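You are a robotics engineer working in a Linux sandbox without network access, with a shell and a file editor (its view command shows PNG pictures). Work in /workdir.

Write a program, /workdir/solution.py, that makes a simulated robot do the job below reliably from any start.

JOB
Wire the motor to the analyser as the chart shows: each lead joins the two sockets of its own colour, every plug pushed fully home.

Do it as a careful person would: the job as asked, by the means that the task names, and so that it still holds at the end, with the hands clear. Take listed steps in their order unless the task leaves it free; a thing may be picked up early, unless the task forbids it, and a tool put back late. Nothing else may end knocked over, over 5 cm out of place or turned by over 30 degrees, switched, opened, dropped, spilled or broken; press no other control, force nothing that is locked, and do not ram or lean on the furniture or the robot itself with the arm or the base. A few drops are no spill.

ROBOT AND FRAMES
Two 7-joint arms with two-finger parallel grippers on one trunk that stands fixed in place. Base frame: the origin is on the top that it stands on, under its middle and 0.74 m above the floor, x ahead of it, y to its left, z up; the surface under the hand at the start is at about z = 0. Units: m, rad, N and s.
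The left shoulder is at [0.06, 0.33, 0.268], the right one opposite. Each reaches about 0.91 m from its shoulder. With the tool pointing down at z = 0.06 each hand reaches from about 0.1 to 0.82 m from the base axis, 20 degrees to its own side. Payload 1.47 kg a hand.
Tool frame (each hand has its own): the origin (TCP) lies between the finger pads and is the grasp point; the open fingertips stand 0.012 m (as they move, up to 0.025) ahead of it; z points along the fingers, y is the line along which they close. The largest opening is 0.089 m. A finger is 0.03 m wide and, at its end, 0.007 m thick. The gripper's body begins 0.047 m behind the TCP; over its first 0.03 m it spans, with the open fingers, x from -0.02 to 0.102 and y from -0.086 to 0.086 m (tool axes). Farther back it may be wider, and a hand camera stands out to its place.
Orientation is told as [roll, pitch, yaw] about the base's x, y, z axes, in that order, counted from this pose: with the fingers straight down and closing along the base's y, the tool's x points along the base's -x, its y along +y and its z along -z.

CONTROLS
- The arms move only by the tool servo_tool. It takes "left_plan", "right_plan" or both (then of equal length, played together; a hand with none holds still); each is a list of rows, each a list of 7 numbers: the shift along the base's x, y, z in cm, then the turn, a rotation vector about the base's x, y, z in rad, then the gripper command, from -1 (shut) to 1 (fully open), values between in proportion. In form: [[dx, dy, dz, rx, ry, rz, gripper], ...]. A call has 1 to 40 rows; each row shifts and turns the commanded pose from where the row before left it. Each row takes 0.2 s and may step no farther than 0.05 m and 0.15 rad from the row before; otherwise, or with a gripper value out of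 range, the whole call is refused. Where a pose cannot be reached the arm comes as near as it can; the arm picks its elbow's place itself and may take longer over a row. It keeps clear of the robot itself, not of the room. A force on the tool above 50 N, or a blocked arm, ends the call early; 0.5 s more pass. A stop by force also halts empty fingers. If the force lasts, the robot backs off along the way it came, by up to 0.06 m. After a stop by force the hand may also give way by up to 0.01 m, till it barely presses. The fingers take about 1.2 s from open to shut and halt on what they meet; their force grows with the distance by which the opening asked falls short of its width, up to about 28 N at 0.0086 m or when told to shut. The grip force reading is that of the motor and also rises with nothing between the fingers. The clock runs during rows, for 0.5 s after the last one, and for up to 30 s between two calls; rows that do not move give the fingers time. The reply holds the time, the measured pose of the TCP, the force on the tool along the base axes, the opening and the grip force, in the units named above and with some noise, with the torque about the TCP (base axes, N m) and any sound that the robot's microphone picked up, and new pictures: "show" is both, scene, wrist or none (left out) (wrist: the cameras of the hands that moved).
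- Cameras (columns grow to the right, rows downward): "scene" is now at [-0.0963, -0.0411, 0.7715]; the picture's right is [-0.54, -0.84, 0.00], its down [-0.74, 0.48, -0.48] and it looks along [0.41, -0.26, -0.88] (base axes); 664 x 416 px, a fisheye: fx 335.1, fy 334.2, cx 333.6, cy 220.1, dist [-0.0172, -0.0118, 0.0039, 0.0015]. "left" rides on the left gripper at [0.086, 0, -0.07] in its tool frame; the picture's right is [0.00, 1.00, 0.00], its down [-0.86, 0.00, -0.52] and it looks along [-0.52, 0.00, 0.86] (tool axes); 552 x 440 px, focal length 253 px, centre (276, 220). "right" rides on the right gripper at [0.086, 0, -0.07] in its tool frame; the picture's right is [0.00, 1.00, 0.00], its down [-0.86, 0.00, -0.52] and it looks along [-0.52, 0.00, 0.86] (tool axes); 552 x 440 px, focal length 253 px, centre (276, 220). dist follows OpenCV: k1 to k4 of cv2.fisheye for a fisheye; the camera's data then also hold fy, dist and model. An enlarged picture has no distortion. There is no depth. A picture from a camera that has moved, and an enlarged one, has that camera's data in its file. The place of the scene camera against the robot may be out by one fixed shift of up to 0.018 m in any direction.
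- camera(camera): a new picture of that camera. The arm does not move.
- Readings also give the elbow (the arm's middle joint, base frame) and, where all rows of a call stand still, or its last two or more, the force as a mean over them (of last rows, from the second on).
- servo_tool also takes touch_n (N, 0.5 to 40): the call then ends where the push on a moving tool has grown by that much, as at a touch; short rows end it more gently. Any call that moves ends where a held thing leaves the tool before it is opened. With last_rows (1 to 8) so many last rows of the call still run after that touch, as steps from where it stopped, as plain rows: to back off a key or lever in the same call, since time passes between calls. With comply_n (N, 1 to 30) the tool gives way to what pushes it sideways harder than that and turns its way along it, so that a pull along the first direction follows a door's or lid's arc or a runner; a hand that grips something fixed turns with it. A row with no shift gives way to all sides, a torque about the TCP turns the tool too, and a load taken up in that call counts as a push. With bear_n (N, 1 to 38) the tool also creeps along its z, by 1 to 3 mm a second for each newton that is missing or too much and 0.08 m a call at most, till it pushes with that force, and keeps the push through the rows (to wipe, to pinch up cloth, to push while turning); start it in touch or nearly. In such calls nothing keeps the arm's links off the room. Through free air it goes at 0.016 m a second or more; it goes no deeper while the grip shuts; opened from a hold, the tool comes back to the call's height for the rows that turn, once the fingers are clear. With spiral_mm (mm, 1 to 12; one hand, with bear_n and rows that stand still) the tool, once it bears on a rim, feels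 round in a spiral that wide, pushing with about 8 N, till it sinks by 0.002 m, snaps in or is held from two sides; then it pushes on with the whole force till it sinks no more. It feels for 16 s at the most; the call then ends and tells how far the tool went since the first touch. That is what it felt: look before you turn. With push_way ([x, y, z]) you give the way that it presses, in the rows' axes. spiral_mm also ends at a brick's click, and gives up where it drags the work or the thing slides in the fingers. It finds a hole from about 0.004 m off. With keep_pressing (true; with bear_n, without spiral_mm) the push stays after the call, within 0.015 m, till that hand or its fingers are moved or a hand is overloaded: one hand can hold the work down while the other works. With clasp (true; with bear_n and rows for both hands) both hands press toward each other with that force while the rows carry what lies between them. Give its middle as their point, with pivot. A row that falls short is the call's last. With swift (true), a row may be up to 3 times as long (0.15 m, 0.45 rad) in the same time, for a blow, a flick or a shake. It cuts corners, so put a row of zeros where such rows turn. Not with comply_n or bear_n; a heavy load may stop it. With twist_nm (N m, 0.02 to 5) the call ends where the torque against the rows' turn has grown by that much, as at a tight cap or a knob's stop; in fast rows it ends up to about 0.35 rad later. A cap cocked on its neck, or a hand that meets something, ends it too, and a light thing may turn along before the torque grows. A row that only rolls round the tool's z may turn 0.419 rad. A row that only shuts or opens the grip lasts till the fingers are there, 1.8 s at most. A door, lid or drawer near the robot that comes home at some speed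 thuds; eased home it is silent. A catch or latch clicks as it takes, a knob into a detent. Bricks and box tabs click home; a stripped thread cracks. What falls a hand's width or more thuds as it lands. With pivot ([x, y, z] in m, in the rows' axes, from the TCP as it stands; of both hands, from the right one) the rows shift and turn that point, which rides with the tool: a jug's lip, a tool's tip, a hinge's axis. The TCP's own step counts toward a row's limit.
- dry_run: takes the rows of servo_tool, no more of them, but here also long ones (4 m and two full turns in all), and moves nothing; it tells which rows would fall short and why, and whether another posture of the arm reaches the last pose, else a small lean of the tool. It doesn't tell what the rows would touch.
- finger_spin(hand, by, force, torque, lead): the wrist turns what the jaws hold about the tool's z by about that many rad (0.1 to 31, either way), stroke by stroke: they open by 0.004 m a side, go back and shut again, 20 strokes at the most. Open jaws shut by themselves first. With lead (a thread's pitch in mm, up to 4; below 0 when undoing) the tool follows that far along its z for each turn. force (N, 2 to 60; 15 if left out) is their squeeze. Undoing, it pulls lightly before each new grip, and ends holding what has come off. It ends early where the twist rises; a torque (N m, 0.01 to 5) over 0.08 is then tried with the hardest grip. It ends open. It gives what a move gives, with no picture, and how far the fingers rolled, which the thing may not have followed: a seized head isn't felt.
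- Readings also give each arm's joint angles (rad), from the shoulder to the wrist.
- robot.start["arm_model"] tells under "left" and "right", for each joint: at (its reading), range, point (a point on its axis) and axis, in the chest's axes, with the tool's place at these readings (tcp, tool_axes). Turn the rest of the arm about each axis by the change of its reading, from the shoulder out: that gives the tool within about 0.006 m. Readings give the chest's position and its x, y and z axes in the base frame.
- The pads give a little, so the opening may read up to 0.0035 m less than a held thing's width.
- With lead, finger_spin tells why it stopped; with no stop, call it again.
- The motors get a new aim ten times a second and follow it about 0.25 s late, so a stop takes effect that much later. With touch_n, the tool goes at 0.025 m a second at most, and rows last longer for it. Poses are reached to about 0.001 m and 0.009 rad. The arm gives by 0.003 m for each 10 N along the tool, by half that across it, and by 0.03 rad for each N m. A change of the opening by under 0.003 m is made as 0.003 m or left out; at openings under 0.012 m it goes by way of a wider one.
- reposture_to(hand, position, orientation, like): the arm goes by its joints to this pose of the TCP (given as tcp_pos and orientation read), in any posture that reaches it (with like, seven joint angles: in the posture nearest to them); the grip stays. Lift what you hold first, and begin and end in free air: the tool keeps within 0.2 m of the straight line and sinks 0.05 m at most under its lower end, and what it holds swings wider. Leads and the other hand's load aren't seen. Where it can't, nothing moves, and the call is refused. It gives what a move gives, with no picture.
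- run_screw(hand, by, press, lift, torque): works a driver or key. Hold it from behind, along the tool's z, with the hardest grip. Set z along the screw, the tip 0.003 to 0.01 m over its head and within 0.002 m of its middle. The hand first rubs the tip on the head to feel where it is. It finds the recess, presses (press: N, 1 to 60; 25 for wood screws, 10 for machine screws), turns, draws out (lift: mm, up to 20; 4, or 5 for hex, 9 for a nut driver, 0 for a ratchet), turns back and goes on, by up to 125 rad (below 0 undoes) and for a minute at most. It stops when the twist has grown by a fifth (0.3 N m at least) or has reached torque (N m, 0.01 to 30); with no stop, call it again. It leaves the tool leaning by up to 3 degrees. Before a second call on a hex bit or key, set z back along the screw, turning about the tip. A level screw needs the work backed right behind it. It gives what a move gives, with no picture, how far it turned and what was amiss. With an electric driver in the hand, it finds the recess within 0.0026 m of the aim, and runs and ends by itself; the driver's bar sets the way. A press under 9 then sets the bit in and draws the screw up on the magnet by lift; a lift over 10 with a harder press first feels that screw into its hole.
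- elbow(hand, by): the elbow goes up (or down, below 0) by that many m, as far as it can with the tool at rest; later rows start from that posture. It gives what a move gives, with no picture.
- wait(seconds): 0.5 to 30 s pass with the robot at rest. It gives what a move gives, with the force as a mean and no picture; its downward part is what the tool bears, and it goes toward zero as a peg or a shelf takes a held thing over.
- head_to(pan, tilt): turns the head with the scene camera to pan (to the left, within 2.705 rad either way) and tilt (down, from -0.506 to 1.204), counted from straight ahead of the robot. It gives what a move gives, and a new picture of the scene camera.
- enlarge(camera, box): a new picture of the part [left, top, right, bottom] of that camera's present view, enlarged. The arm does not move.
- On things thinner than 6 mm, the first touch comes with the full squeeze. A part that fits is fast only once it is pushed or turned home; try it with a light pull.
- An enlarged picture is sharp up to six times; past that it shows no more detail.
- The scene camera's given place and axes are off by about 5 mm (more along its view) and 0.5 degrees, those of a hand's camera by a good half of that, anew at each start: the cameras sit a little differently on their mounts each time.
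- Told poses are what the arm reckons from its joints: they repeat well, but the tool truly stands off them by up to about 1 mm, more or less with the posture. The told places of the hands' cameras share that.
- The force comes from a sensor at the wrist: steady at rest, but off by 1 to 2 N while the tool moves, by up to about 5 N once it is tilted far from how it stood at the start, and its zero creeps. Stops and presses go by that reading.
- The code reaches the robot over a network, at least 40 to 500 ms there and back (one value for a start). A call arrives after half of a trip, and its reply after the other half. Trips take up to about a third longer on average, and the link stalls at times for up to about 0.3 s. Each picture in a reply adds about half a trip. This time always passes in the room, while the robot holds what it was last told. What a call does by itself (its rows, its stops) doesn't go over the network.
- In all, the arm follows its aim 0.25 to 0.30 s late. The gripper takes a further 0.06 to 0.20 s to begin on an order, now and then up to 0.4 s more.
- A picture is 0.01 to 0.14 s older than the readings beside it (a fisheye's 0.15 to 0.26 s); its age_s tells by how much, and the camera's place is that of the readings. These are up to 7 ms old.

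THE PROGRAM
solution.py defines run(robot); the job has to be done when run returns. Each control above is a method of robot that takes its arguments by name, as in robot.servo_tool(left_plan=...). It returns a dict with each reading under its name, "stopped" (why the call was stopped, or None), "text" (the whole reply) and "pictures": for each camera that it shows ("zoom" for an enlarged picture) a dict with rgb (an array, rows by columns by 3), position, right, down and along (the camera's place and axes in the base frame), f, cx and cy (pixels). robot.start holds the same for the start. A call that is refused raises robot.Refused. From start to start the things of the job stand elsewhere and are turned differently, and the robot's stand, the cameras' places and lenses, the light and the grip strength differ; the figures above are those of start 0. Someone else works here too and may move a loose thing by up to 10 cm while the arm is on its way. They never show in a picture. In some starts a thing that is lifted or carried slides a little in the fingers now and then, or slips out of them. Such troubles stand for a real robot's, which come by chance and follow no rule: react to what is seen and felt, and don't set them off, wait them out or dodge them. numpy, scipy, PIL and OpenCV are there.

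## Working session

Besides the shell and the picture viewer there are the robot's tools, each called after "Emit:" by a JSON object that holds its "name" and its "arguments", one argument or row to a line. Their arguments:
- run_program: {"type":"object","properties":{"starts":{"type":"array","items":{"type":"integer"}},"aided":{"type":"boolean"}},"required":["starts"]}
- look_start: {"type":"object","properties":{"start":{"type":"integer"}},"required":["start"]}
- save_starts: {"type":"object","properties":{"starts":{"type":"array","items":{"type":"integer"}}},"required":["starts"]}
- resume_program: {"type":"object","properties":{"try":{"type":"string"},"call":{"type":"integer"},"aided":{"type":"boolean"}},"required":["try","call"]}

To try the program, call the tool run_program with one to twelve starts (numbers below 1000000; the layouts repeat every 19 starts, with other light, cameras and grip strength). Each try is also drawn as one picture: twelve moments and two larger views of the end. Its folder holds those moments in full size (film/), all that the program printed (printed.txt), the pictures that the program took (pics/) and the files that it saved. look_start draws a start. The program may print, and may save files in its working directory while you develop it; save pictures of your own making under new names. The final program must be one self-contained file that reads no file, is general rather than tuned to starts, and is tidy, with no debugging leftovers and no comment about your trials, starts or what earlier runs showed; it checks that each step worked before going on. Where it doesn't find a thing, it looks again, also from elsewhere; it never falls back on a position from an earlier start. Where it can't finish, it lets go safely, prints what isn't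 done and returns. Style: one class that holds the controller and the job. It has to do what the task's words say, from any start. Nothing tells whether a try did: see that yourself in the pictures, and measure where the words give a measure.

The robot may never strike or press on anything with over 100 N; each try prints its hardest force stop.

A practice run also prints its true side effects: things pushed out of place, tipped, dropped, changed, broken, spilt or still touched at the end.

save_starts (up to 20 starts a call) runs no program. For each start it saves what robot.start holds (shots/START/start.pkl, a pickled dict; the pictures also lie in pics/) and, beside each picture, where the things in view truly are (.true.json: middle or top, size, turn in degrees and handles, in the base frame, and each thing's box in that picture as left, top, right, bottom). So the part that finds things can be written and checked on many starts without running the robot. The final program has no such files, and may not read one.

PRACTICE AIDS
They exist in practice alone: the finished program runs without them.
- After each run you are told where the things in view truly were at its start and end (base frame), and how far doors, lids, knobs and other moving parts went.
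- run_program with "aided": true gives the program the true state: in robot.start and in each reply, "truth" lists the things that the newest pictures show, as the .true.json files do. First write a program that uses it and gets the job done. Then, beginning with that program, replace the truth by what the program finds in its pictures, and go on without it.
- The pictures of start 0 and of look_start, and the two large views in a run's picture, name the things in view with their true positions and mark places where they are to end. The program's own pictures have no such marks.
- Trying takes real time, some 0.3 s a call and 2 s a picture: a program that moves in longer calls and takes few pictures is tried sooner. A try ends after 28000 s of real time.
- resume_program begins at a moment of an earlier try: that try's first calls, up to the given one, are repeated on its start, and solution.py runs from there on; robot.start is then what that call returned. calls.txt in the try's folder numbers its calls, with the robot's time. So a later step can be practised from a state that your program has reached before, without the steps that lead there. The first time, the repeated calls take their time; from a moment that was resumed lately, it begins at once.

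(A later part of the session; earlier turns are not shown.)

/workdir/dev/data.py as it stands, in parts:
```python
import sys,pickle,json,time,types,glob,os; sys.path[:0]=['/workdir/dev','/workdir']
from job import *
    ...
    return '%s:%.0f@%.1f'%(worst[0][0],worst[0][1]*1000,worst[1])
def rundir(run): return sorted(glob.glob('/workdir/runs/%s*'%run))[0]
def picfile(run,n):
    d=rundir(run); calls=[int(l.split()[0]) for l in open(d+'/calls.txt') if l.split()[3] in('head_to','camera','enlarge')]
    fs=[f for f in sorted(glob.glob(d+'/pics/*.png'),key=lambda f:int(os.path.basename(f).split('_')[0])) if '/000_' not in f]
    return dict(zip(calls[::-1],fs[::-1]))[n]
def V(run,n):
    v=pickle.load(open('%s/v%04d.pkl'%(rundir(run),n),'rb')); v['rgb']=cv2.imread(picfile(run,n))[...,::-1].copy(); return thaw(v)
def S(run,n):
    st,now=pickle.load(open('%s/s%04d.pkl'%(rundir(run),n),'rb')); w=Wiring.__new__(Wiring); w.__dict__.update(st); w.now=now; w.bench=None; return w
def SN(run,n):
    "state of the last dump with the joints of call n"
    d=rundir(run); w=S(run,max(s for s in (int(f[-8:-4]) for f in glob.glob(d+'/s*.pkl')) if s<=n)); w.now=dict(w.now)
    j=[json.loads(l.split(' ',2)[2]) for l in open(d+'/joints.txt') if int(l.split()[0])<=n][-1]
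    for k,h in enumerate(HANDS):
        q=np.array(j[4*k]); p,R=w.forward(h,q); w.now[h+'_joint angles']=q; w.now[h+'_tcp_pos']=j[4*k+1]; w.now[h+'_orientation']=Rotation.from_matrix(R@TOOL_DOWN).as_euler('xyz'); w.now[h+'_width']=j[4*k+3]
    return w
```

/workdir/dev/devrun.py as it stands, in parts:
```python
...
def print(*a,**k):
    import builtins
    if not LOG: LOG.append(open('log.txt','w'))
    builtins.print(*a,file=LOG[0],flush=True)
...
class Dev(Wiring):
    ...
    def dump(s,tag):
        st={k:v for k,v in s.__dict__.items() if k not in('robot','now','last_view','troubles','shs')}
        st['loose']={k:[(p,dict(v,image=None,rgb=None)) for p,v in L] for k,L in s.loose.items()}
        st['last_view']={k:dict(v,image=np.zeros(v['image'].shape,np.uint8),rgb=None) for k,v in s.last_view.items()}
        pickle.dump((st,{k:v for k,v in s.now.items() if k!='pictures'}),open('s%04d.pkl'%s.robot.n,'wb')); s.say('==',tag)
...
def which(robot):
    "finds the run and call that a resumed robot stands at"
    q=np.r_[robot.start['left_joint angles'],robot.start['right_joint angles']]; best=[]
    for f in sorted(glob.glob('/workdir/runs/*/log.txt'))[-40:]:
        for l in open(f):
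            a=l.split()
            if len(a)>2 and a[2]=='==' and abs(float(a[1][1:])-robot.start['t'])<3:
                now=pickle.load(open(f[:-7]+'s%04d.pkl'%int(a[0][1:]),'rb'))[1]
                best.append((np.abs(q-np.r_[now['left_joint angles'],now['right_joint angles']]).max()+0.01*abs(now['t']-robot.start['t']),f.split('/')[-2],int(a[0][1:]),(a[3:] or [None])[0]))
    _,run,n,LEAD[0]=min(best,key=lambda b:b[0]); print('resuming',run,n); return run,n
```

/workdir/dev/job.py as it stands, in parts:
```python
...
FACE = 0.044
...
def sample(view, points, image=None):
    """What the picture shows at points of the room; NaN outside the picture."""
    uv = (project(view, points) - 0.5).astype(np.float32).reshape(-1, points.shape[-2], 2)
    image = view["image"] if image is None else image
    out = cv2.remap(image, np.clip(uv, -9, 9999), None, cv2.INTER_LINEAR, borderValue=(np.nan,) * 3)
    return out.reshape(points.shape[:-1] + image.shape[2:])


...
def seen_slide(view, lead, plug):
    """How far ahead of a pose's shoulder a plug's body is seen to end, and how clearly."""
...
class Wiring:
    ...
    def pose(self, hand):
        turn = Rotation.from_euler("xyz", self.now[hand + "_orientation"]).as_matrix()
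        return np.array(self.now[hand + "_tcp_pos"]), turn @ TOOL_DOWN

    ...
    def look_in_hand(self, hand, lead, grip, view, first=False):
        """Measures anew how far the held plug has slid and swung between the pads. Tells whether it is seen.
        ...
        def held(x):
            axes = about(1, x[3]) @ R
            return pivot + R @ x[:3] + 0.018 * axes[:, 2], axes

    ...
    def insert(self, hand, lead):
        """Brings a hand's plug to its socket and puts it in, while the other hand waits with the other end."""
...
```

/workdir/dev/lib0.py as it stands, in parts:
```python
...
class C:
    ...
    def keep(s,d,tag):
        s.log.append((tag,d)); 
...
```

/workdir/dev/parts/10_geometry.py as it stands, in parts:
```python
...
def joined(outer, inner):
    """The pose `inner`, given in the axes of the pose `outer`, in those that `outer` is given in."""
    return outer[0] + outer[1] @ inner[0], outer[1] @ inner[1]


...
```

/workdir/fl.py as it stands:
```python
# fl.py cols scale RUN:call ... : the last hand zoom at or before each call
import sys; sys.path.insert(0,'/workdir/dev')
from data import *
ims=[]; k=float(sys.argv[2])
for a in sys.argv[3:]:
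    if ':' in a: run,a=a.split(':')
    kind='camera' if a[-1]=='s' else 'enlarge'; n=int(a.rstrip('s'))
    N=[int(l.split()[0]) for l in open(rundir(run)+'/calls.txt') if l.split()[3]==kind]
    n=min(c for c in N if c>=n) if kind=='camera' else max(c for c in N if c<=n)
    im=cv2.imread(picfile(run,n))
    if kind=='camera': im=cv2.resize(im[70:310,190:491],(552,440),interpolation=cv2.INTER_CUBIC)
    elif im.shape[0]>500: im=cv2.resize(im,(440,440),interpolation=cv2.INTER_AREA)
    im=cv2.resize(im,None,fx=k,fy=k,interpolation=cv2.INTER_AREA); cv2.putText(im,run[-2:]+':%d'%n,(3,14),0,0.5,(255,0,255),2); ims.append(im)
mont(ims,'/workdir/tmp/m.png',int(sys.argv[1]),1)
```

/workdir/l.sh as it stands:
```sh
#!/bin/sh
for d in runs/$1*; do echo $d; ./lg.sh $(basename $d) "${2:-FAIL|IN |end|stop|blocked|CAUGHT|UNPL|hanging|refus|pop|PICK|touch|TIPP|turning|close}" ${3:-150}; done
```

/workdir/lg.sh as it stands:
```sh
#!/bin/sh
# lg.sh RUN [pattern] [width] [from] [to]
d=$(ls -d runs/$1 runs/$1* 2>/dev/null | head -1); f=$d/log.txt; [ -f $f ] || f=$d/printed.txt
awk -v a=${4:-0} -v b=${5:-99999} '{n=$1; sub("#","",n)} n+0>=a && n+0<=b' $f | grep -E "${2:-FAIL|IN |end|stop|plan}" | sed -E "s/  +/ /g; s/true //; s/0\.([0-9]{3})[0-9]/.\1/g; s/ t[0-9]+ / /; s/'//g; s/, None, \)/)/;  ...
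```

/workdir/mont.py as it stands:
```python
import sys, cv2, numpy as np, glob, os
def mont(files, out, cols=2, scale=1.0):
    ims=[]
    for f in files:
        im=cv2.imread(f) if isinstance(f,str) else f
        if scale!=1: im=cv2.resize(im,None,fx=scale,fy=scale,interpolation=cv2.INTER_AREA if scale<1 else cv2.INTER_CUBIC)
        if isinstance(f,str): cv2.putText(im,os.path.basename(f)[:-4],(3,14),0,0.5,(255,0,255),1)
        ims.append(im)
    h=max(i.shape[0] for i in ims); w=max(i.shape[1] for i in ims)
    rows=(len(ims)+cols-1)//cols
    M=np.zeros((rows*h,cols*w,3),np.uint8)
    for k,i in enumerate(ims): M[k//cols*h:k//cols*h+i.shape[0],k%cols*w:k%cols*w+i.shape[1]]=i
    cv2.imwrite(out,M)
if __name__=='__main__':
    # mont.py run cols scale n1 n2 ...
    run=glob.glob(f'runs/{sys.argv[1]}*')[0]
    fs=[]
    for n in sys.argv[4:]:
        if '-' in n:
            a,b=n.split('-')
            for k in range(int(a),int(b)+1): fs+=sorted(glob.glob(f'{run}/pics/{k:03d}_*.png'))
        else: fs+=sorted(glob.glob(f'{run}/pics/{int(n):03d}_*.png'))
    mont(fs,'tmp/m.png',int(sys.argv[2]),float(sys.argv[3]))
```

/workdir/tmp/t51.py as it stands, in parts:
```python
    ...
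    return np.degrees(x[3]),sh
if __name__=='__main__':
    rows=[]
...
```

Emit:
{"name": "run_program", "arguments": {
  "starts": [63,65,66,69],
  "aided": true
}}

```text
start 63: the program ran to its end; ended at 1446 s after 821 calls; force stops 0; side effects: none; picture: runs/054_start63/film.png
truly, at the start (base frame, m): blue phase lead middle [0.42, -0.341, 0.003]; blue phase plug middle [0.318, -0.306, 0.006], turned 82.0 degrees; blue phase plug middle [0.312, -0.347, 0.006], turned 82.0 degrees; yellow phase lead middle [0.223, 0.254, 0.003]; yellow phase plug middle [0.115, 0.243, 0.006], turned 107.0 degrees; yellow phase plug middle [0.127, 0.203, 0.006], turned 107.0 degrees; orange phase lead middle [0.306, 0.197, 0.003]; orange phase plug middle [0.206, 0.158, 0.006], turned 122.0 degrees; orange phase plug middle [0.228, 0.122, 0.006], turned 122.0 degrees; sensor lead middle [0.306, -0.408, 0.003]; wiring chart middle [0.552, -0.034, 0.133], turned -91.0 degrees; motor test rig middle [0.254, -0.077, 0.027], turned -91.0 degrees
truly, at the end (base frame, m): blue phase lead middle [0.165, -0.041, 0.096]; blue phase plug middle [0.217, -0.141, 0.055], turned -132.0 degrees; blue phase plug middle [0.22, 0.047, 0.054], turned -85.0 degrees; yellow phase lead middle [0.219, -0.085, 0.07]; yellow phase plug middle [0.219, 0.017, 0.055], turned -45.0 degrees; yellow phase plug middle [0.217, -0.171, 0.055], turned -56.0 degrees; orange phase lead middle [0.165, -0.099, 0.102]; orange phase plug middle [0.217, -0.201, 0.056], turned -136.0 degrees; orange phase plug middle [0.219, -0.013, 0.055], turned -87.0 degrees; sensor lead middle [0.225, -0.061, 0.07]; sensor plug middle [0.218, -0.044, 0.057], turned -90.0 degrees; sensor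 plug middle [0.218, -0.109, 0.058], turned -91.0 degrees

start 65: the program ran to its end; ended at 2113 s after 1201 calls; force stops 0; side effects: none; picture: runs/054_start65/film.png
truly, at the start (base frame, m): blue phase lead middle [0.286, -0.238, 0.003]; blue phase plug middle [0.178, -0.24, 0.006], turned 102.0 degrees; blue phase plug middle [0.187, -0.281, 0.006], turned 102.0 degrees; yellow phase lead middle [0.405, 0.237, 0.003]; yellow phase plug middle [0.31, 0.288, 0.006], turned 72.0 degrees; yellow phase plug middle [0.297, 0.248, 0.006], turned 72.0 degrees; orange phase lead middle [0.273, 0.161, 0.003]; orange phase plug middle [0.171, 0.198, 0.006], turned 81.0 degrees; orange phase plug middle [0.165, 0.156, 0.006], turned 81.0 degrees; sensor lead middle [0.328, -0.337, 0.003]; sensor plug middle [0.219, -0.331, 0.006], turned 110.0 degrees; sensor plug middle [0.233, -0.37, 0.006], turned 110.0 degrees; wiring chart middle [0.479, -0.104, 0.133], turned -89.0 degrees; motor test rig middle [0.201, -0.036, 0.027], turned -86.0 degrees
truly, at the end (base frame, m): blue phase lead middle [0.173, -0.013, 0.08]; blue phase plug middle [0.17, -0.103, 0.055], turned -48.0 degrees; yellow phase lead middle [0.164, -0.03, 0.066]; yellow phase plug middle [0.159, 0.055, 0.055], turned -134.0 degrees; yellow phase plug middle [0.172, -0.133, 0.055], turned -129.0 degrees; orange phase lead middle [0.116, -0.076, 0.083]; orange phase plug middle [0.174, -0.163, 0.055], turned -102.0 degrees; sensor lead middle [0.19, -0.027, 0.06]; sensor plug middle [0.163, -0.007, 0.057], turned -84.0 degrees; sensor plug middle [0.164, -0.068, 0.063], turned -125.0 degrees; wiring chart middle [0.479, -0.104, 0.133], turned -89.0 degrees

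start 66: the program ran to its end; ended at 1445 s after 808 calls; force stops 0; side effects: none; picture: runs/054_start66/film.png
truly, at the start (base frame, m): blue phase lead middle [0.393, -0.293, 0.003]; blue phase plug middle [0.315, -0.218, 0.006], turned 57.0 degrees; blue phase plug middle [0.292, -0.254, 0.006], turned 57.0 degrees; yellow phase lead middle [0.438, 0.296, 0.003]; yellow phase plug middle [0.333, 0.321, 0.006], turned 87.0 degrees; yellow phase plug middle [0.331, 0.279, 0.006], turned 87.0 degrees; orange phase lead middle [0.366, 0.166, 0.003]; orange phase plug middle [0.281, 0.203, 0.006], turned 53.0 degrees; orange phase plug middle [0.255, 0.17, 0.006], turned 53.0 degrees; sensor lead middle [0.27, -0.328, 0.003]; sensor plug middle [0.188, -0.262, 0.006], turned 62.0 degrees; sensor plug middle [0.168, -0.299, 0.006], turned 62.0 degrees; motor test rig middle [0.372, -0.007, 0.027], turned -91.0 degrees; wiring chart middle [0.604, -0.08, 0.133], turned -99.0 degrees
truly, at the end (base frame, m): blue phase lead middle [0.343, 0.018, 0.077]; blue phase plug middle [0.338, 0.117, 0.054], turned -45.0 degrees; blue phase plug middle [0.335, -0.071, 0.055], turned -45.0 degrees; yellow phase lead middle [0.346, 0.002, 0.067]; yellow phase plug middle [0.338, 0.087, 0.054], turned -138.0 degrees; yellow phase plug middle [0.335, -0.101, 0.055], turned -135.0 degrees; orange phase lead middle [0.342, -0.043, 0.087]; orange phase plug middle [0.337, 0.057, 0.054], turned -137.0 degrees; orange phase plug middle [0.334, -0.131, 0.055], turned -92.0 degrees; sensor lead middle [0.27, -0.009, 0.09]; sensor plug middle [0.335, -0.039, 0.057], turned -91.0 degrees; sensor plug middle [0.336, 0.026, 0.057], turned -89.0 degrees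; wiring chart middle [0.604, -0.08, 0.133], turned -99.0 degrees

start 69: the program ran to its end; ended at 2270 s after 1247 calls; force stops 0; side effects: sensor lead is still touched; picture: runs/054_start69/film.png
truly, at the start (base frame, m): blue phase lead middle [0.32, -0.234, 0.003]; blue phase plug middle [0.232, -0.171, 0.006], turned 82.0 degrees; blue phase plug middle [0.226, -0.213, 0.006], turned 82.0 degrees; yellow phase lead middle [0.267, 0.295, 0.003]; yellow phase plug middle [0.159, 0.298, 0.006], turned 100.0 degrees; yellow phase plug middle [0.166, 0.256, 0.006], turned 100.0 degrees; orange phase lead middle [0.324, 0.234, 0.003]; orange phase plug middle [0.22, 0.204, 0.006], turned 117.0 degrees; orange phase plug middle [0.239, 0.166, 0.006], turned 117.0 degrees; sensor lead middle [0.406, -0.324, 0.003]; sensor plug middle [0.303, -0.347, 0.006], turned 114.0 degrees; sensor plug middle [0.32, -0.386, 0.006], turned 114.0 degrees; motor test rig middle [0.363, -0.051, 0.027], turned -95.0 degrees; wiring chart middle [0.644, -0.029, 0.133], turned -91.0 degrees
truly, at the end (base frame, m): blue phase lead middle [0.32, -0.234, 0.003]; blue phase plug middle [0.232, -0.171, 0.006], turned 82.0 degrees; blue phase plug middle [0.226, -0.213, 0.006], turned 82.0 degrees; yellow phase lead middle [0.323, -0.048, 0.072]; yellow phase plug middle [0.336, 0.046, 0.054], turned -50.0 degrees; yellow phase plug middle [0.319, -0.141, 0.054], turned -75.0 degrees; orange phase lead middle [0.324, 0.234, 0.003]; orange phase plug middle [0.22, 0.204, 0.006], turned 117.0 degrees; orange phase plug middle [0.239, 0.166, 0.006], turned 117.0 degrees; sensor lead middle [0.382, -0.017, 0.125]; sensor plug middle [0.365, -0.096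, 0.05], turned 54.0 degrees; sensor plug middle [0.406, 0.074, 0.166], turned -21.0 degrees; motor test rig middle [0.363, -0.051, 0.027], turned -95.0 degrees; wiring chart middle [0.644, -0.029, 0.133], turned -91.0 degrees
```

```bash
cd /workdir; ./l.sh 054 "FAIL|end|stop|blocked|UNPL|refus|pop|touch|TIPP|NONE|SWUNG" 200
```

```text
runs/054_start63
#821 end 8 {yellow: 0, black: 0, blue: 0, orange: 0}
runs/054_start65
#365 FAIL the black plug does not go home [advance, insert, push_home]
#404 hanging NONE [0.22 0.09 0.1 ]
#414 TIPPED left [ .002 -0.324 -.946]
#415 FAIL the black plug is not seen hanging at the catching place [advance, catch, present]
#991 FAIL the pin does not meet the rigs face [advance, insert, enter]
#997 FAIL Val max() iterable argument is empty [advance, insert]
 #1002 [heard: pop]
 #1009 [heard: pop]
#1011 UNPLUGGED right
#1201 end 8 {yellow: 0, black: 2, blue: 0, orange: 2}
runs/054_start66
#808 end 8 {yellow: 0, black: 0, blue: 0, orange: 0}
runs/054_start69
#185 FAIL the pin does not meet the rigs face [advance, insert, enter]
#536 FAIL the black plug does not go home [advance, insert, push_home]
 #551 [heard: pop]
#553 UNPLUGGED right
#627 FAIL the black plug is caught askew [advance, catch]
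#675 hanging NONE [0.73 0.14 0.11]
#687 TIPPED left [-.006 -.333 -.942]
#688 FAIL the black plug is not seen hanging at the catching place [advance, catch, present]
#720 hanging NONE [0.19 0.49 0. ]
#732 TIPPED left [ .000 -.337 -.941]
#733 FAIL the black plug is not seen hanging at the catching place [advance, catch, present]
#775 FAIL the black plug is caught askew [advance, catch]
#841 FAIL the black plug is caught askew [advance, catch]
#1174 FAIL the black plug does not find its socket [advance, insert, enter]
#1243 FAIL the black plug does not go home [advance, insert, push_home]
#1247 end 2 {yellow: 1, black: 8, blue: 0, orange: 0}
```

```bash
cd /workdir && for s in 63 65 66 69; do echo $s; ./lg.sh 054_start$s "hanging|turning|PICKED" 200 | sed -E "s/\| err \[[^]]*\]//; s/\[0\.[0-9]+ 0\.[0-9]+ 0\.[0-9 ]+\]//; s/ yaw.*//; s/hanging//; s/PICKED ([a-z]+).*\(([lr]).*/\n\1 \2/; s/#[0-9]+ //" | tr '\n' '|' | sed 's/||/\n/g'; echo; done
```

```text
63
|yellow r| [-10. 21. -4.] tilt4 to-127 x60  | [31. 16. 7.] tilt26 to150 x148  
black r| [-11. 16. -14.] tilt6 to-118 x105  |turning 0.00 -> 0.33| [ -5. 24. -15.] tilt5 to-142 x80  | [44. 19. 2.] tilt26 to-137 x24  |turning 0.00 -> -1.38| [ 21. -48. 5.] tilt29 to123 x120  
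blue r| [ 11. 22. -15.] tilt5 to-57 x32  | [3. 1. 0.] tilt11 to116 x128  
orange r| [ 5. 27. -5.] tilt3 to-58 x33  | [-1. 5. 2.] tilt15 to96 x113  |
65
|yellow l| [-15. -17. -5.] tilt5 to128 x117  | [ 38. -29. 3.] tilt22 to-173 x18  
black r| [ -1. 19. -14.] tilt13 to178 x82  | [39. 34. 11.] tilt31 to-178 x12  |turning 0.00 -> -1.07| [ 35. -33. 15.] tilt34 to107 x119  | NONE |FAIL the black plug is not seen  at the catching place [advance, catch, present]| [ 3. 27. 17.] tilt40 to161 x32  |turning 0.30 -> -0.90| [ 44. -22. 22.] tilt42 to85 x140  
blue r| [-14. 13. -7.] tilt5 to-131 x111  | [23. 23. 11.] tilt30 to153 x144  
orange r| [17. 27. -1.] tilt4 to-35 x28  | [7. 1. 4.] tilt14 to112 x138  | [ -6. -15. 14.] tilt48 to-119 x59  |turning 0.30 -> -0.50| [34. 7. 12.] tilt47 to-66 x112  |
66
|yellow l| [-10. -24. -9.] tilt3 to129 x28  | [ 36. -24. 4.] tilt24 to179 x5  
black r| [18. 18. -7.] tilt5 to-52 x73  | [7. 1. 2.] tilt24 to101 x95  
blue r| [-9. 22. -2.] tilt6 to-124 x108  | [31. 22. 3.] tilt21 to-179 x10  
orange l| [ 9. -27. -1.] tilt24 to-166 x21  | [ 26. -18. 19.] tilt26 to-139 x50  |
69
|yellow r| [-14. 19. -1.] tilt5 to-124 x63  | [31. 20. 9.] tilt27 to143 x135  
black r| [ 9. 17. -7.] tilt5 to-60 x76  | [5. 5. 1.] tilt17 to110 x95  | [12. 8. 8.] tilt45 to-42 x140  |turning -0.60 -> 0.33| [-23. -6. 12.] tilt49 to-108 x78  | NONE |FAIL the black plug is not seen  at the catching place [advance, catch, present]| NONE |FAIL the black plug is not seen  at the catching place [advance, catch, present]| [ 20. -67. 13.] tilt47 to63 x37  |turning -0.60 -> -2.38| [ -2. -28. 6.] tilt50 to-39 x116  | [ 48. -30. 34.] tilt58 to-83 x121  | [ -0. -82. 22.] tilt43 to125 x21  |turning 0.00 -> -1.09| [ -8. -55. 16.] tilt45 to54 x128  | [ 44. -32. 34.] tilt68 to-64 x119  |turning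 0.00 -> 0.53| [ 2. -32. 24.] tilt45 to-95 x85  |
```

```bash
cd /workdir && ./lg.sh 054_start65 "." 210 285 366; echo; ./lg.sh 054_start65 "." 210 940 1015
```

```text
#285 hanging [39. 34. 11.] tilt31 to-178 x12 [0.78 0.81 0.68] | err [0.5 2.2 0.7] yaw12 tilt58
#286 turning 0.00 -> -1.07
#298 hanging [ 35. -33. 15.] tilt34 to107 x119 [0.55 0.81 0.74] | err [0.1 1.1 0.4] yaw-65 tilt57
#304 close [ 0. 0. -0.] [0.69] flat0.00 | err [0.1 1.1 0.4] yaw-65 tilt57
#309 CAUGHT right w.016 [-9.9 0.0 32.1] b30.0 | err [-0.5 1.8 -0.6] yaw-75 tilt85
#310 == black
#327 look [-10.4 0.4 31.3] b31.7 err [-1.2 -0.3 -1. ] yaw4 tilt89 z16.5 way [25.2 -1.1] blind [-0.8 0.2] [0.53 0.62 0.91 0.97 0.75]
#337 peck [ 0.3 -1.1 0.8]
#338 look [-10.6 0.5 31.1] b32.1 err [-1.3 -0.7 -0.1] yaw4 tilt89 z3.4 way [15.1 0.8] blind [9. 1.9] [0.49 0.58 0.72 0.76 0.77]
#347 peck [-0.2 -0.5 -3.7]
#352 press 13 False z0 83.8 0.0:-1,-1,3 0.0:-1,-1,6 -0.1:-0,-2,9 -0.1:-2,-2,14 0.1,-0,0
#361 press 18 False z0 83.9 0.0:-0,0,0 -0.1:-1,-1,6 -0.1:-2,-2,10 -0.1:-3,-3,13 -0.1:-2,-2,15 -0.1:-3,-2,18 -0.4:-2,-4,23 0.9,0,-0
#365 FAIL the black plug does not go home [advance, insert, push_home]

#942 press 13 False z0 84.8 0.0:-1,-1,4 -0.2:-1,-1,7 -2.2:-1,-1,4 -2.7:-2,-2,7 -2.7:-0,-2,10 -2.7:-2,-1,13 -2.5,3,0
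#950 press 18 False z0 82.2 0.0:-0,0,4 0.0:-1,-1,8 0.0:-1,1,10 -0.1:-1,-2,14 -0.3:-2,-0,16 -1.0:-2,-0,19 -0.4,3,0
 #962 [heard: snap]
#963 press 30 True z0 84.4 0.0:-0,-1,3 -0.8:-2,2,6 -1.5:-1,-1,8 -2.0:-2,-2,12 -2.1:-1,-1,13 -2.7:-2,-1,15 -3.2:-2,-1,18 -4.8:-2,-1,18 -7.9,-0,8 -7.8,2,0
#964 IN (orange, analyser) | err [ 0.4 1.1 -1. ] yaw-16 tilt89
#970 == orange
#977 look [-10.7 -0.7 20.3] b35.4 err [0.2 1. 9.9] yaw5 tilt90 z25.9 way [48.9 -4.7] blind [ 0.2 -0.4] [0.14 0.01 0.59 0.98 0.22]
#990 peck [-1.9 -1. 7.4]
#991 look [-10.7 -0.4 19.3] b35.5 err [-0.4 0.7 10.7] yaw6 tilt89 z10.7 way [35.7 -0.3] blind [10.6 4.9] [0.09 0. 0.56 0.93 0.24]
#991 FAIL the pin does not meet the rigs face [advance, insert, enter]
#996 == orange
#997 FAIL Val max() iterable argument is empty [advance, insert]
#999 == orange
 #1002 [heard: pop]
 #1009 [heard: pop]
#1011 UNPLUGGED right
#1012 == orange
```

```bash
cd /workdir && ./lg.sh 054_start69 "." 210 160 200; echo; ./lg.sh 054_start69 "." 210 300 555
```

```text
#166 look [-12.1 2.5 43.0] b36.5 err [ -0.7 -2.4 -11.4] yaw40 tilt89 z4.6 way [6.3 0. ] blind [-1.2 2.8] [0.08 0.01 0.94 0.98 0.25]
#184 peck [ 0.1 -0. -13.6]
#185 look [-10.4 2.6 42.6] b32.2 err [ -1.7 -1.8 -10.3] yaw40 tilt89 z-10.2 way [-11.2 0.4] blind [12.3 3.1] [0.12 0.14 0.9 0.82 0.26]
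#185 FAIL the pin does not meet the rigs face [advance, insert, enter]
#190 == yellow
#195 look [-11.0 2.6 31.8] b34.2 err [-0.6 -2. 0. ] yaw40 tilt87 z26.1 way [34.8 -1.9] blind [-1.3 0.3] [0.35 0.38 0.93 0.98 0.27]

#306 hanging [5. 5. 1.] tilt17 to110 x95 [0.43 0.45 0.62] | err [ 0.7 2. -0.3] yaw-88 tilt76
#312 close [0. 0. 0.] [0.55] flat0.00 | err [ 0.7 2. -0.3] yaw-88 tilt76
#316 CAUGHT right w.017 [-10.9 0.0 31.6] b35.0 | err [-0.1 1. -0.8] yaw-74 tilt86
#317 == black
#336 look [-12.4 1.5 30.2] b41.0 err [-0.6 -1.4 0.2] yaw-5 tilt86 z15.8 way [28.3 0.2] blind [-2.7 1. ] [0.48 0.52 0.77 0.97 0.71]
#346 peck [ 0.4 -0.8 -1.8]
#347 look [-12.8 1.3 29.5] b42.5 err [-1.1 -1.5 -0.4] yaw-5 tilt88 z0.1 way [9.3 0.5] blind [10.5 1.1] [0.31 0.4 0.87 0.93 0.47]
#358 peck [ 1.2 0.2 -1.8]
#365 press 13 False z0 80.8 0.0:-0,-1,4 -0.3:-0,0,6 -0.6:-1,-2,9 -1.7:-1,-0,8 -2.1:-0,-1,10 -2.4:-0,-2,13 -2.3,2,-0
 #373 [heard: snap]
#374 press 18 True z0 78.5 0.0:-0,1,3 0.0:-1,-1,7 -0.1:-1,-1,12 -0.3:-1,-2,14 -0.8:-1,-2,16 -0.9:-1,-2,17 -4.8:-0,0,12 -4.7,2,-0
#375 IN (black, analyser) | err [ 0.1 -0.2 -0.5] yaw-5 tilt87
#381 == black
#388 look [-11.4 2.8 28.3] b37.4 err [-1.8 -2.3 0.2] yaw-5 tilt90 z17.7 way [32.1 0.1] blind [-1.4 2.4] [0.44 0.42 0.69 0.77 0.47]
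#398 peck [-0.5 -0.9 1.7]
#399 look [-11.5 2.6 28.3] b37.4 err [-2.5 -1.9 -0. ] yaw-5 tilt88 z3.5 way [19.7 0.5] blind [12.1 2.9] [0.32 0.4 0.73 0.81 0.43]
#407 peck [0.5 0. 0.1]
#414 peck [ 0.7 -0.2 1.6]
#415 look [-11.6 2.5 28.5] b38.0 err [-2.5 -2.4 -0.1] yaw-5 tilt88 z3.4 way [17.5 -0.1] blind [9.6 2.2] [0.3 0.36 0.71 0.79 0.4 ]
#424 peck [ 0.2 0.9 -0.1]
#433 peck [0.5 0.6 1.4]
#434 look [-11.6 2.6 28.3] b37.7 err [-2.2 -2.8 -0. ] yaw-5 tilt87 z3.5 way [19. -0.6] blind [11. 1.7] [0.34 0.45 0.71 0.8 0.39]
#443 peck [ 0.7 0.2 -0. ]
#451 peck [-0. -0.2 1.5]
#452 look [-11.6 2.6 28.3] b37.2 err [-2.5 -2.6 0.2] yaw-5 tilt88 z3.7 way [19.1 0.2] blind [11.1 2.5] [0.36 0.45 0.73 0.81 0.41]
#461 peck [ 0.3 0.5 -0.2]
#468 peck [1. 0.1 2.6]
#469 look [-11.7 2.7 28.7] b37.7 err [-2.2 -2.3 -0.2] yaw-5 tilt88 z4.3 way [19.2 -0.2] blind [9.5 2.1] [0.31 0.4 0.74 0.79 0.4 ]
#478 peck [-0.6 -0.3 -1. ]
#486 press 13 False z0 83.4 0.0,-0,2 1.3,-2,7 0.3:-0,-2,7 -2.3,-0,5 -2.4:-1,1,9 -2.4:-1,0,11 -2.4:-2,1,13 -2.3,-1,2
#495 press 18 False z0 81.1 0.0:-0,0,3 -0.1:-1,2,9 0.0:-0,2,10 0.0:-1,1,12 -0.1:-1,2,15 -0.1:-2,2,17 -0.1:-3,4,22 0.1,-0,1
#517 press 30 False z0 83.6 0.0:-0,1,3 -0.1:-1,1,5 -0.1:-2,2,8 -0.1:-2,2,12 -0.1:-2,2,14 -0.2:-2,3,17 -0.2:-2,2,18 -0.2:-3,3,21 -0.4:-3,4,26 -0.4:-3,3,28 -0.7:-2,4,29 -1.2:-2,2,29 -2.2:-2,2,29 -3.0:-1,2,29 -4.3
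#536 press 30 False z0 78.0 0.0,-0,-0 -0.5,0,0 -1.8:-0,0,3 -1.9:-1,1,6 -1.9:-2,0,8 -1.9:-2,1,10 -1.9:-1,2,12 -1.9:-2,2,15 -2.0:-2,2,19 -2.0:-3,3,23 -2.0:-2,3,24 -2.0:-3,4,27 -2.2:-3,3,28 -2.5:-2,3,30 -2.7:-3,2,
#536 FAIL the black plug does not go home [advance, insert, push_home]
#541 == black
 #551 [heard: pop]
#553 UNPLUGGED right
#554 == black
```

```bash
cd /workdir && python3 fl.py 4 0.6 054_start65:327 338 365s 977 991 991s 054_start69:166 185 388 399 469 536s
```

```text
(no output)
```

View /workdir/tmp/m.png

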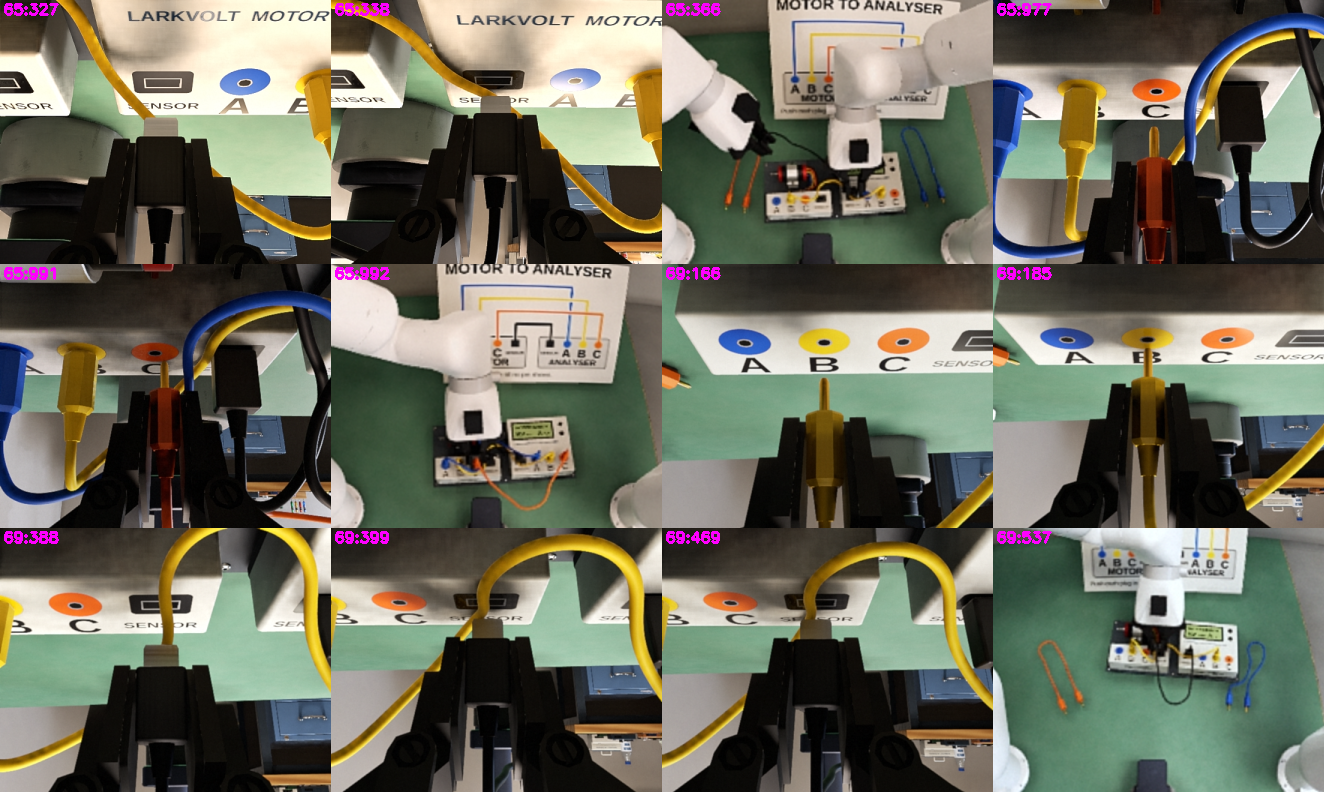

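```bash
cd /workdir && cat > cords.py <<'E'
# cords.py K RUN... : the rig in the overview at the K-th stocktaking
import sys; sys.path.insert(0,'/workdir/dev')
from data import *
ims=[]
for pre in sys.argv[2:]:
  for d in sorted(glob.glob('runs/%s*'%pre)):
    run=d.split('/')[1]; st=[int(l.split()[0][1:]) for l in open(d+'/log.txt') if ' stock ' in l]
    for k in map(int,sys.argv[1].split(',')):
        if k>=len(st): continue
        n=st[k]; w=S(run,max(s for s in (int(f[-8:-4]) for f in glob.glob(d+'/s*.pkl')) if s<=n))
        Z=[int(l.split()[0]) for l in open(d+'/calls.txt') if l.split()[3]=='enlarge']; Z=[z for z in Z if z<=n][-2:]
        x,y=np.meshgrid(np.arange(0.12,-0.17,-0.001),np.arange(0.17,-0.17,-0.001),indexing='ij')
        P=np.stack([x,y,0*x+FACE],-1)@w.rig[1].T+w.rig[0]
        a,b=(sample(V(run,z),P) for z in Z); im=np.where(np.isnan(a)|((P[...,1:2]<0)&~np.isnan(b)),b,a)
        im=(np.nan_to_num(im).clip(0,1)*255).astype(np.uint8)[...,::-1].copy(); cv2.putText(im,run[1:3]+':'+run[9:]+' %d'%k,(3,14),0,0.5,(255,0,255),2); ims.append(im)
mont(ims,'/workdir/tmp/m.png',4,1)
E
python3 cords.py 1 048 050 054
```

```text
(no output)
```

View /workdir/tmp/m.png

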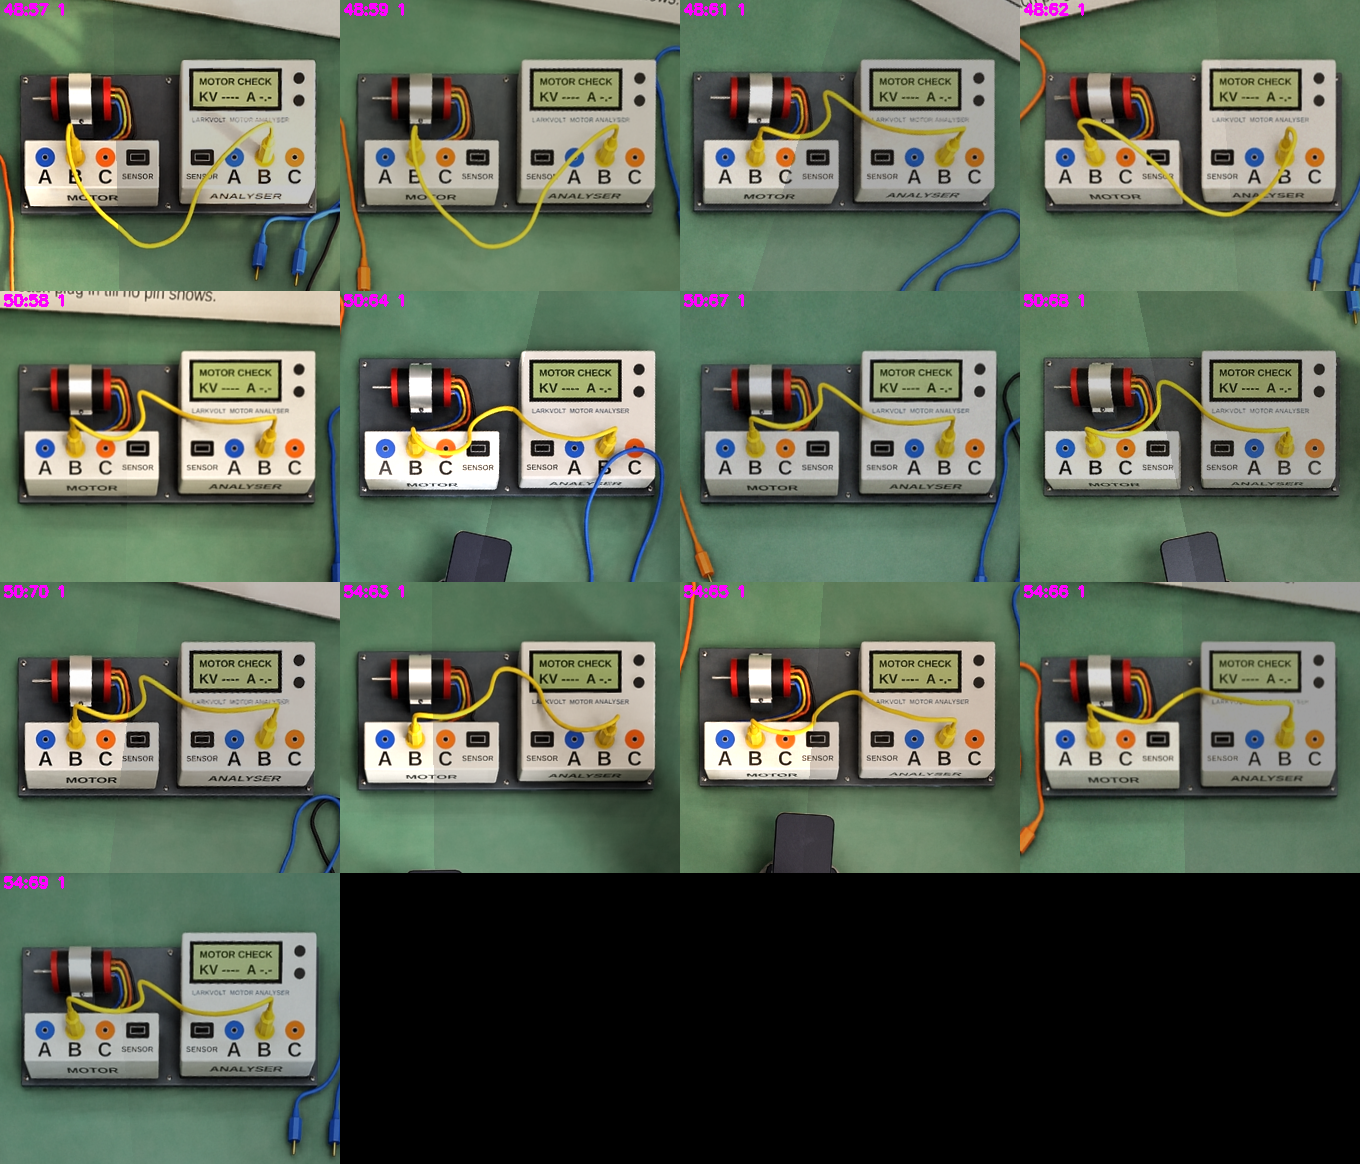

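```bash
cd /workdir && python3 cords.py 2,3 048_start57 048_start61 050_start58 050_start70 054_start63 054_start65 054_start66 050_start67
```

```text
(no output)
```

View /workdir/tmp/m.png

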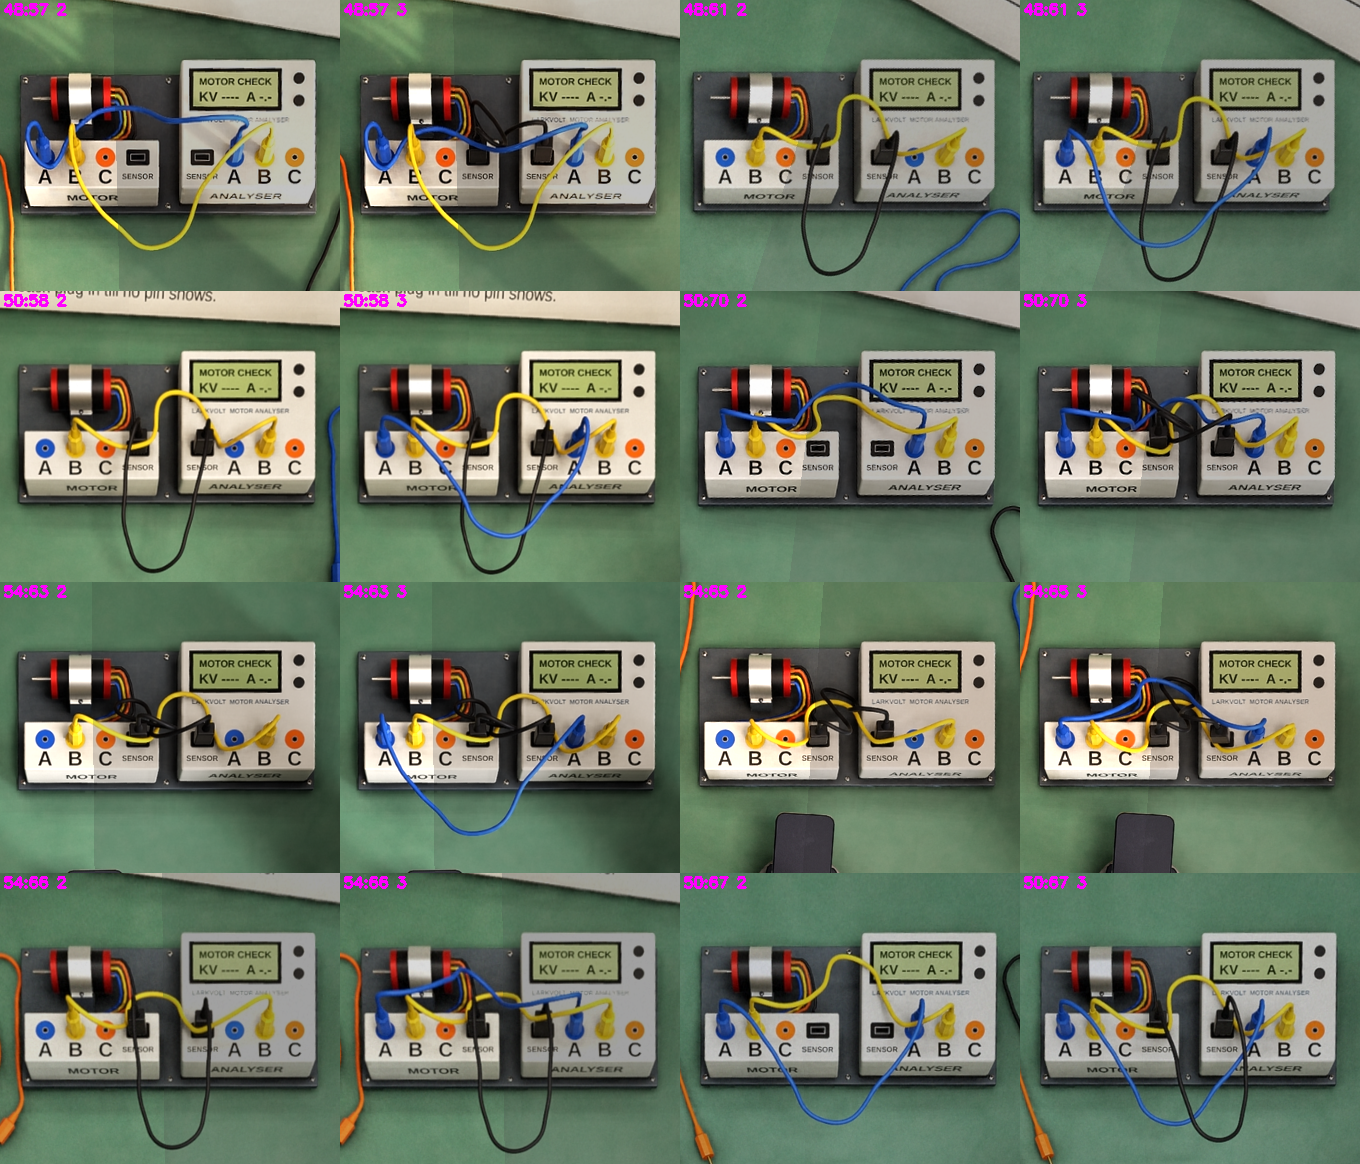

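```bash
cd /workdir && cat > slides.py <<'E'
# first looks at sockets: error of the in-hand estimate against the truth
import sys,re; sys.path.insert(0,'/workdir/dev')
from data import *
from types import SimpleNamespace
def cases():
  for d in sorted(glob.glob('runs/04[89]*')+glob.glob('runs/0[5-9]*')):
    run=d.split('/')[1]; first=False
    if not os.path.exists(d+'/log.txt'): continue
    for l in open(d+'/log.txt'):
        a=l.split()
        if len(a)>3 and a[2]=='==': lead=a[3]; first=True; dump=int(a[0][1:])
        if len(a)>3 and a[2]=='look' and first:
            first=False; n=int(a[0][1:]); v=V(run,n)
            if not v['truth']: continue
            w=SN(run,n); hand=v['camera']; w.pose=lambda h,v=v:(v['tcp'],v['mount'])
            P=joined(w.pose(hand),w.grips[hand].held)
            T=[t for t in v['truth'] if 'plug' in t['name'] and t['name'].startswith(lead.replace('black','sensor'))]
            if T: yield run,n,lead,hand,w,v,min(T,key=lambda t:np.linalg.norm(P[0]-t['centre']))
if __name__=='__main__':
  E=[]
  for run,n,lead,hand,w,v,t in cases():
    g=w.grips[hand]; P0=joined(w.pose(hand),g.held); sl=seen_slide(v,lead,P0)
    ok=w.look_in_hand(hand,lead,g,v,True); P=joined(w.pose(hand),g.held)
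    e=(P[0]-P[1][:,2]*(0.0125 if lead=='black' else 0.01)-t['centre'])*1000; E.append((*e,sl[1]))
    if abs(e[2])>1.8 or not ok or sl[1]<0.4: print(run,n,lead,hand,ok,e.round(1),'slide %.1f clear %.2f'%(sl[0]*1000,sl[1]),'y %.1f'%(g.held[0][1]*1000))
  E=np.array(E); print(len(E),E.mean(0).round(2),E.std(0).round(2))
E
python3 slides.py
```

```text
048_start57 164 yellow left True [-1.3 -1.6 -0.3] slide 1.3 clear 0.02 y 1.6
048_start61 658 blue right True [-1.6 -1.6 -2.1] slide 0.8 clear 0.97 y 0.6
048_start62 150 yellow left True [1.8 0.2 0.6] slide -1.2 clear 0.26 y -0.3
048_start62 739 black right True [ 4.  -2.7  1.8] slide 2.8 clear 0.98 y 1.8
050_start58 113 yellow right True [-1.4 -0.3 -1.1] slide 2.3 clear 0.14 y 0.2
050_start58 162 yellow left True [ 1.3 -1.   0.2] slide 0.3 clear 0.10 y 0.5
050_start67 659 black left True [ 0.8 -1.5  3.3] slide -3.7 clear 1.00 y 0.6
050_start68 611 black right True [ -0.5  -0.9 -11.7] slide 11.3 clear 0.62 y 0.6
050_start70 178 yellow left True [-1.1 -1.6 -1.2] slide 1.3 clear 0.20 y 1.5
054_start65 120 yellow left True [-0.5 -2.3 -0.5] slide 11.3 clear 0.15 y 2.8
054_start65 169 yellow right True [-1.7 -0.5 -0.7] slide 1.3 clear 0.32 y 0.1
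054_start65 977 orange left True [0.2 1.  9.9] slide -10.2 clear 0.29 y -0.7
054_start69 166 yellow left True [ -0.7  -2.4 -11.4] slide 11.3 clear 0.43 y 2.5
110 [-0.1  -1.15 -0.09  0.82] [1.41 0.89 2.   0.23]
```

```bash
cd /workdir && cat > tmp/a.py <<'E'
import sys; sys.path[:0]=['/workdir','/workdir/dev']
from slides import *
want={('048_start57',164),('048_start62',150),('050_start58',113),('050_start58',162),('050_start68',611),('050_start70',178),('054_start65',120),('054_start65',977),('054_start69',166),('050_start67',659),('048_start61',658),('054_start65',169)}
ims=[]; keep=[]
for run,n,lead,hand,w,v,t in cases():
    P0=joined(w.pose(hand),w.grips[hand].held)
    true=(t['centre']-P0[0])@P0[1][:,2]+(0.0125 if lead=='black' else 0.01)
    y,z=np.meshgrid(np.arange(-0.014,0.0141,0.0002),np.arange(0.017,-0.024,-0.0002))
    im=np.nan_to_num(sample(v,P0[0]+np.stack([0*y+0.0055,y,z],-1)@P0[1].T))
    keep.append((run,n,lead,P0,true))
    if (run,n) in want:
        im=((im.clip(0,1)**0.7)*255).astype(np.uint8)[...,::-1].copy(); im=cv2.resize(im,None,fx=1.5,fy=1.5)
        cv2.putText(im,'%s:%d'%(run[9:],n),(3,14),0,0.5,(255,0,255),2); r=int((0.017-true)/0.0002*1.5); im[r,:20]=(0,255,0); ims.append(im)
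pickle.dump(keep,open('tmp/slides.pkl','wb'))
mont(ims,'/workdir/tmp/m.png',6,1)
E
python3 tmp/a.py
```

```text
(no output)
```

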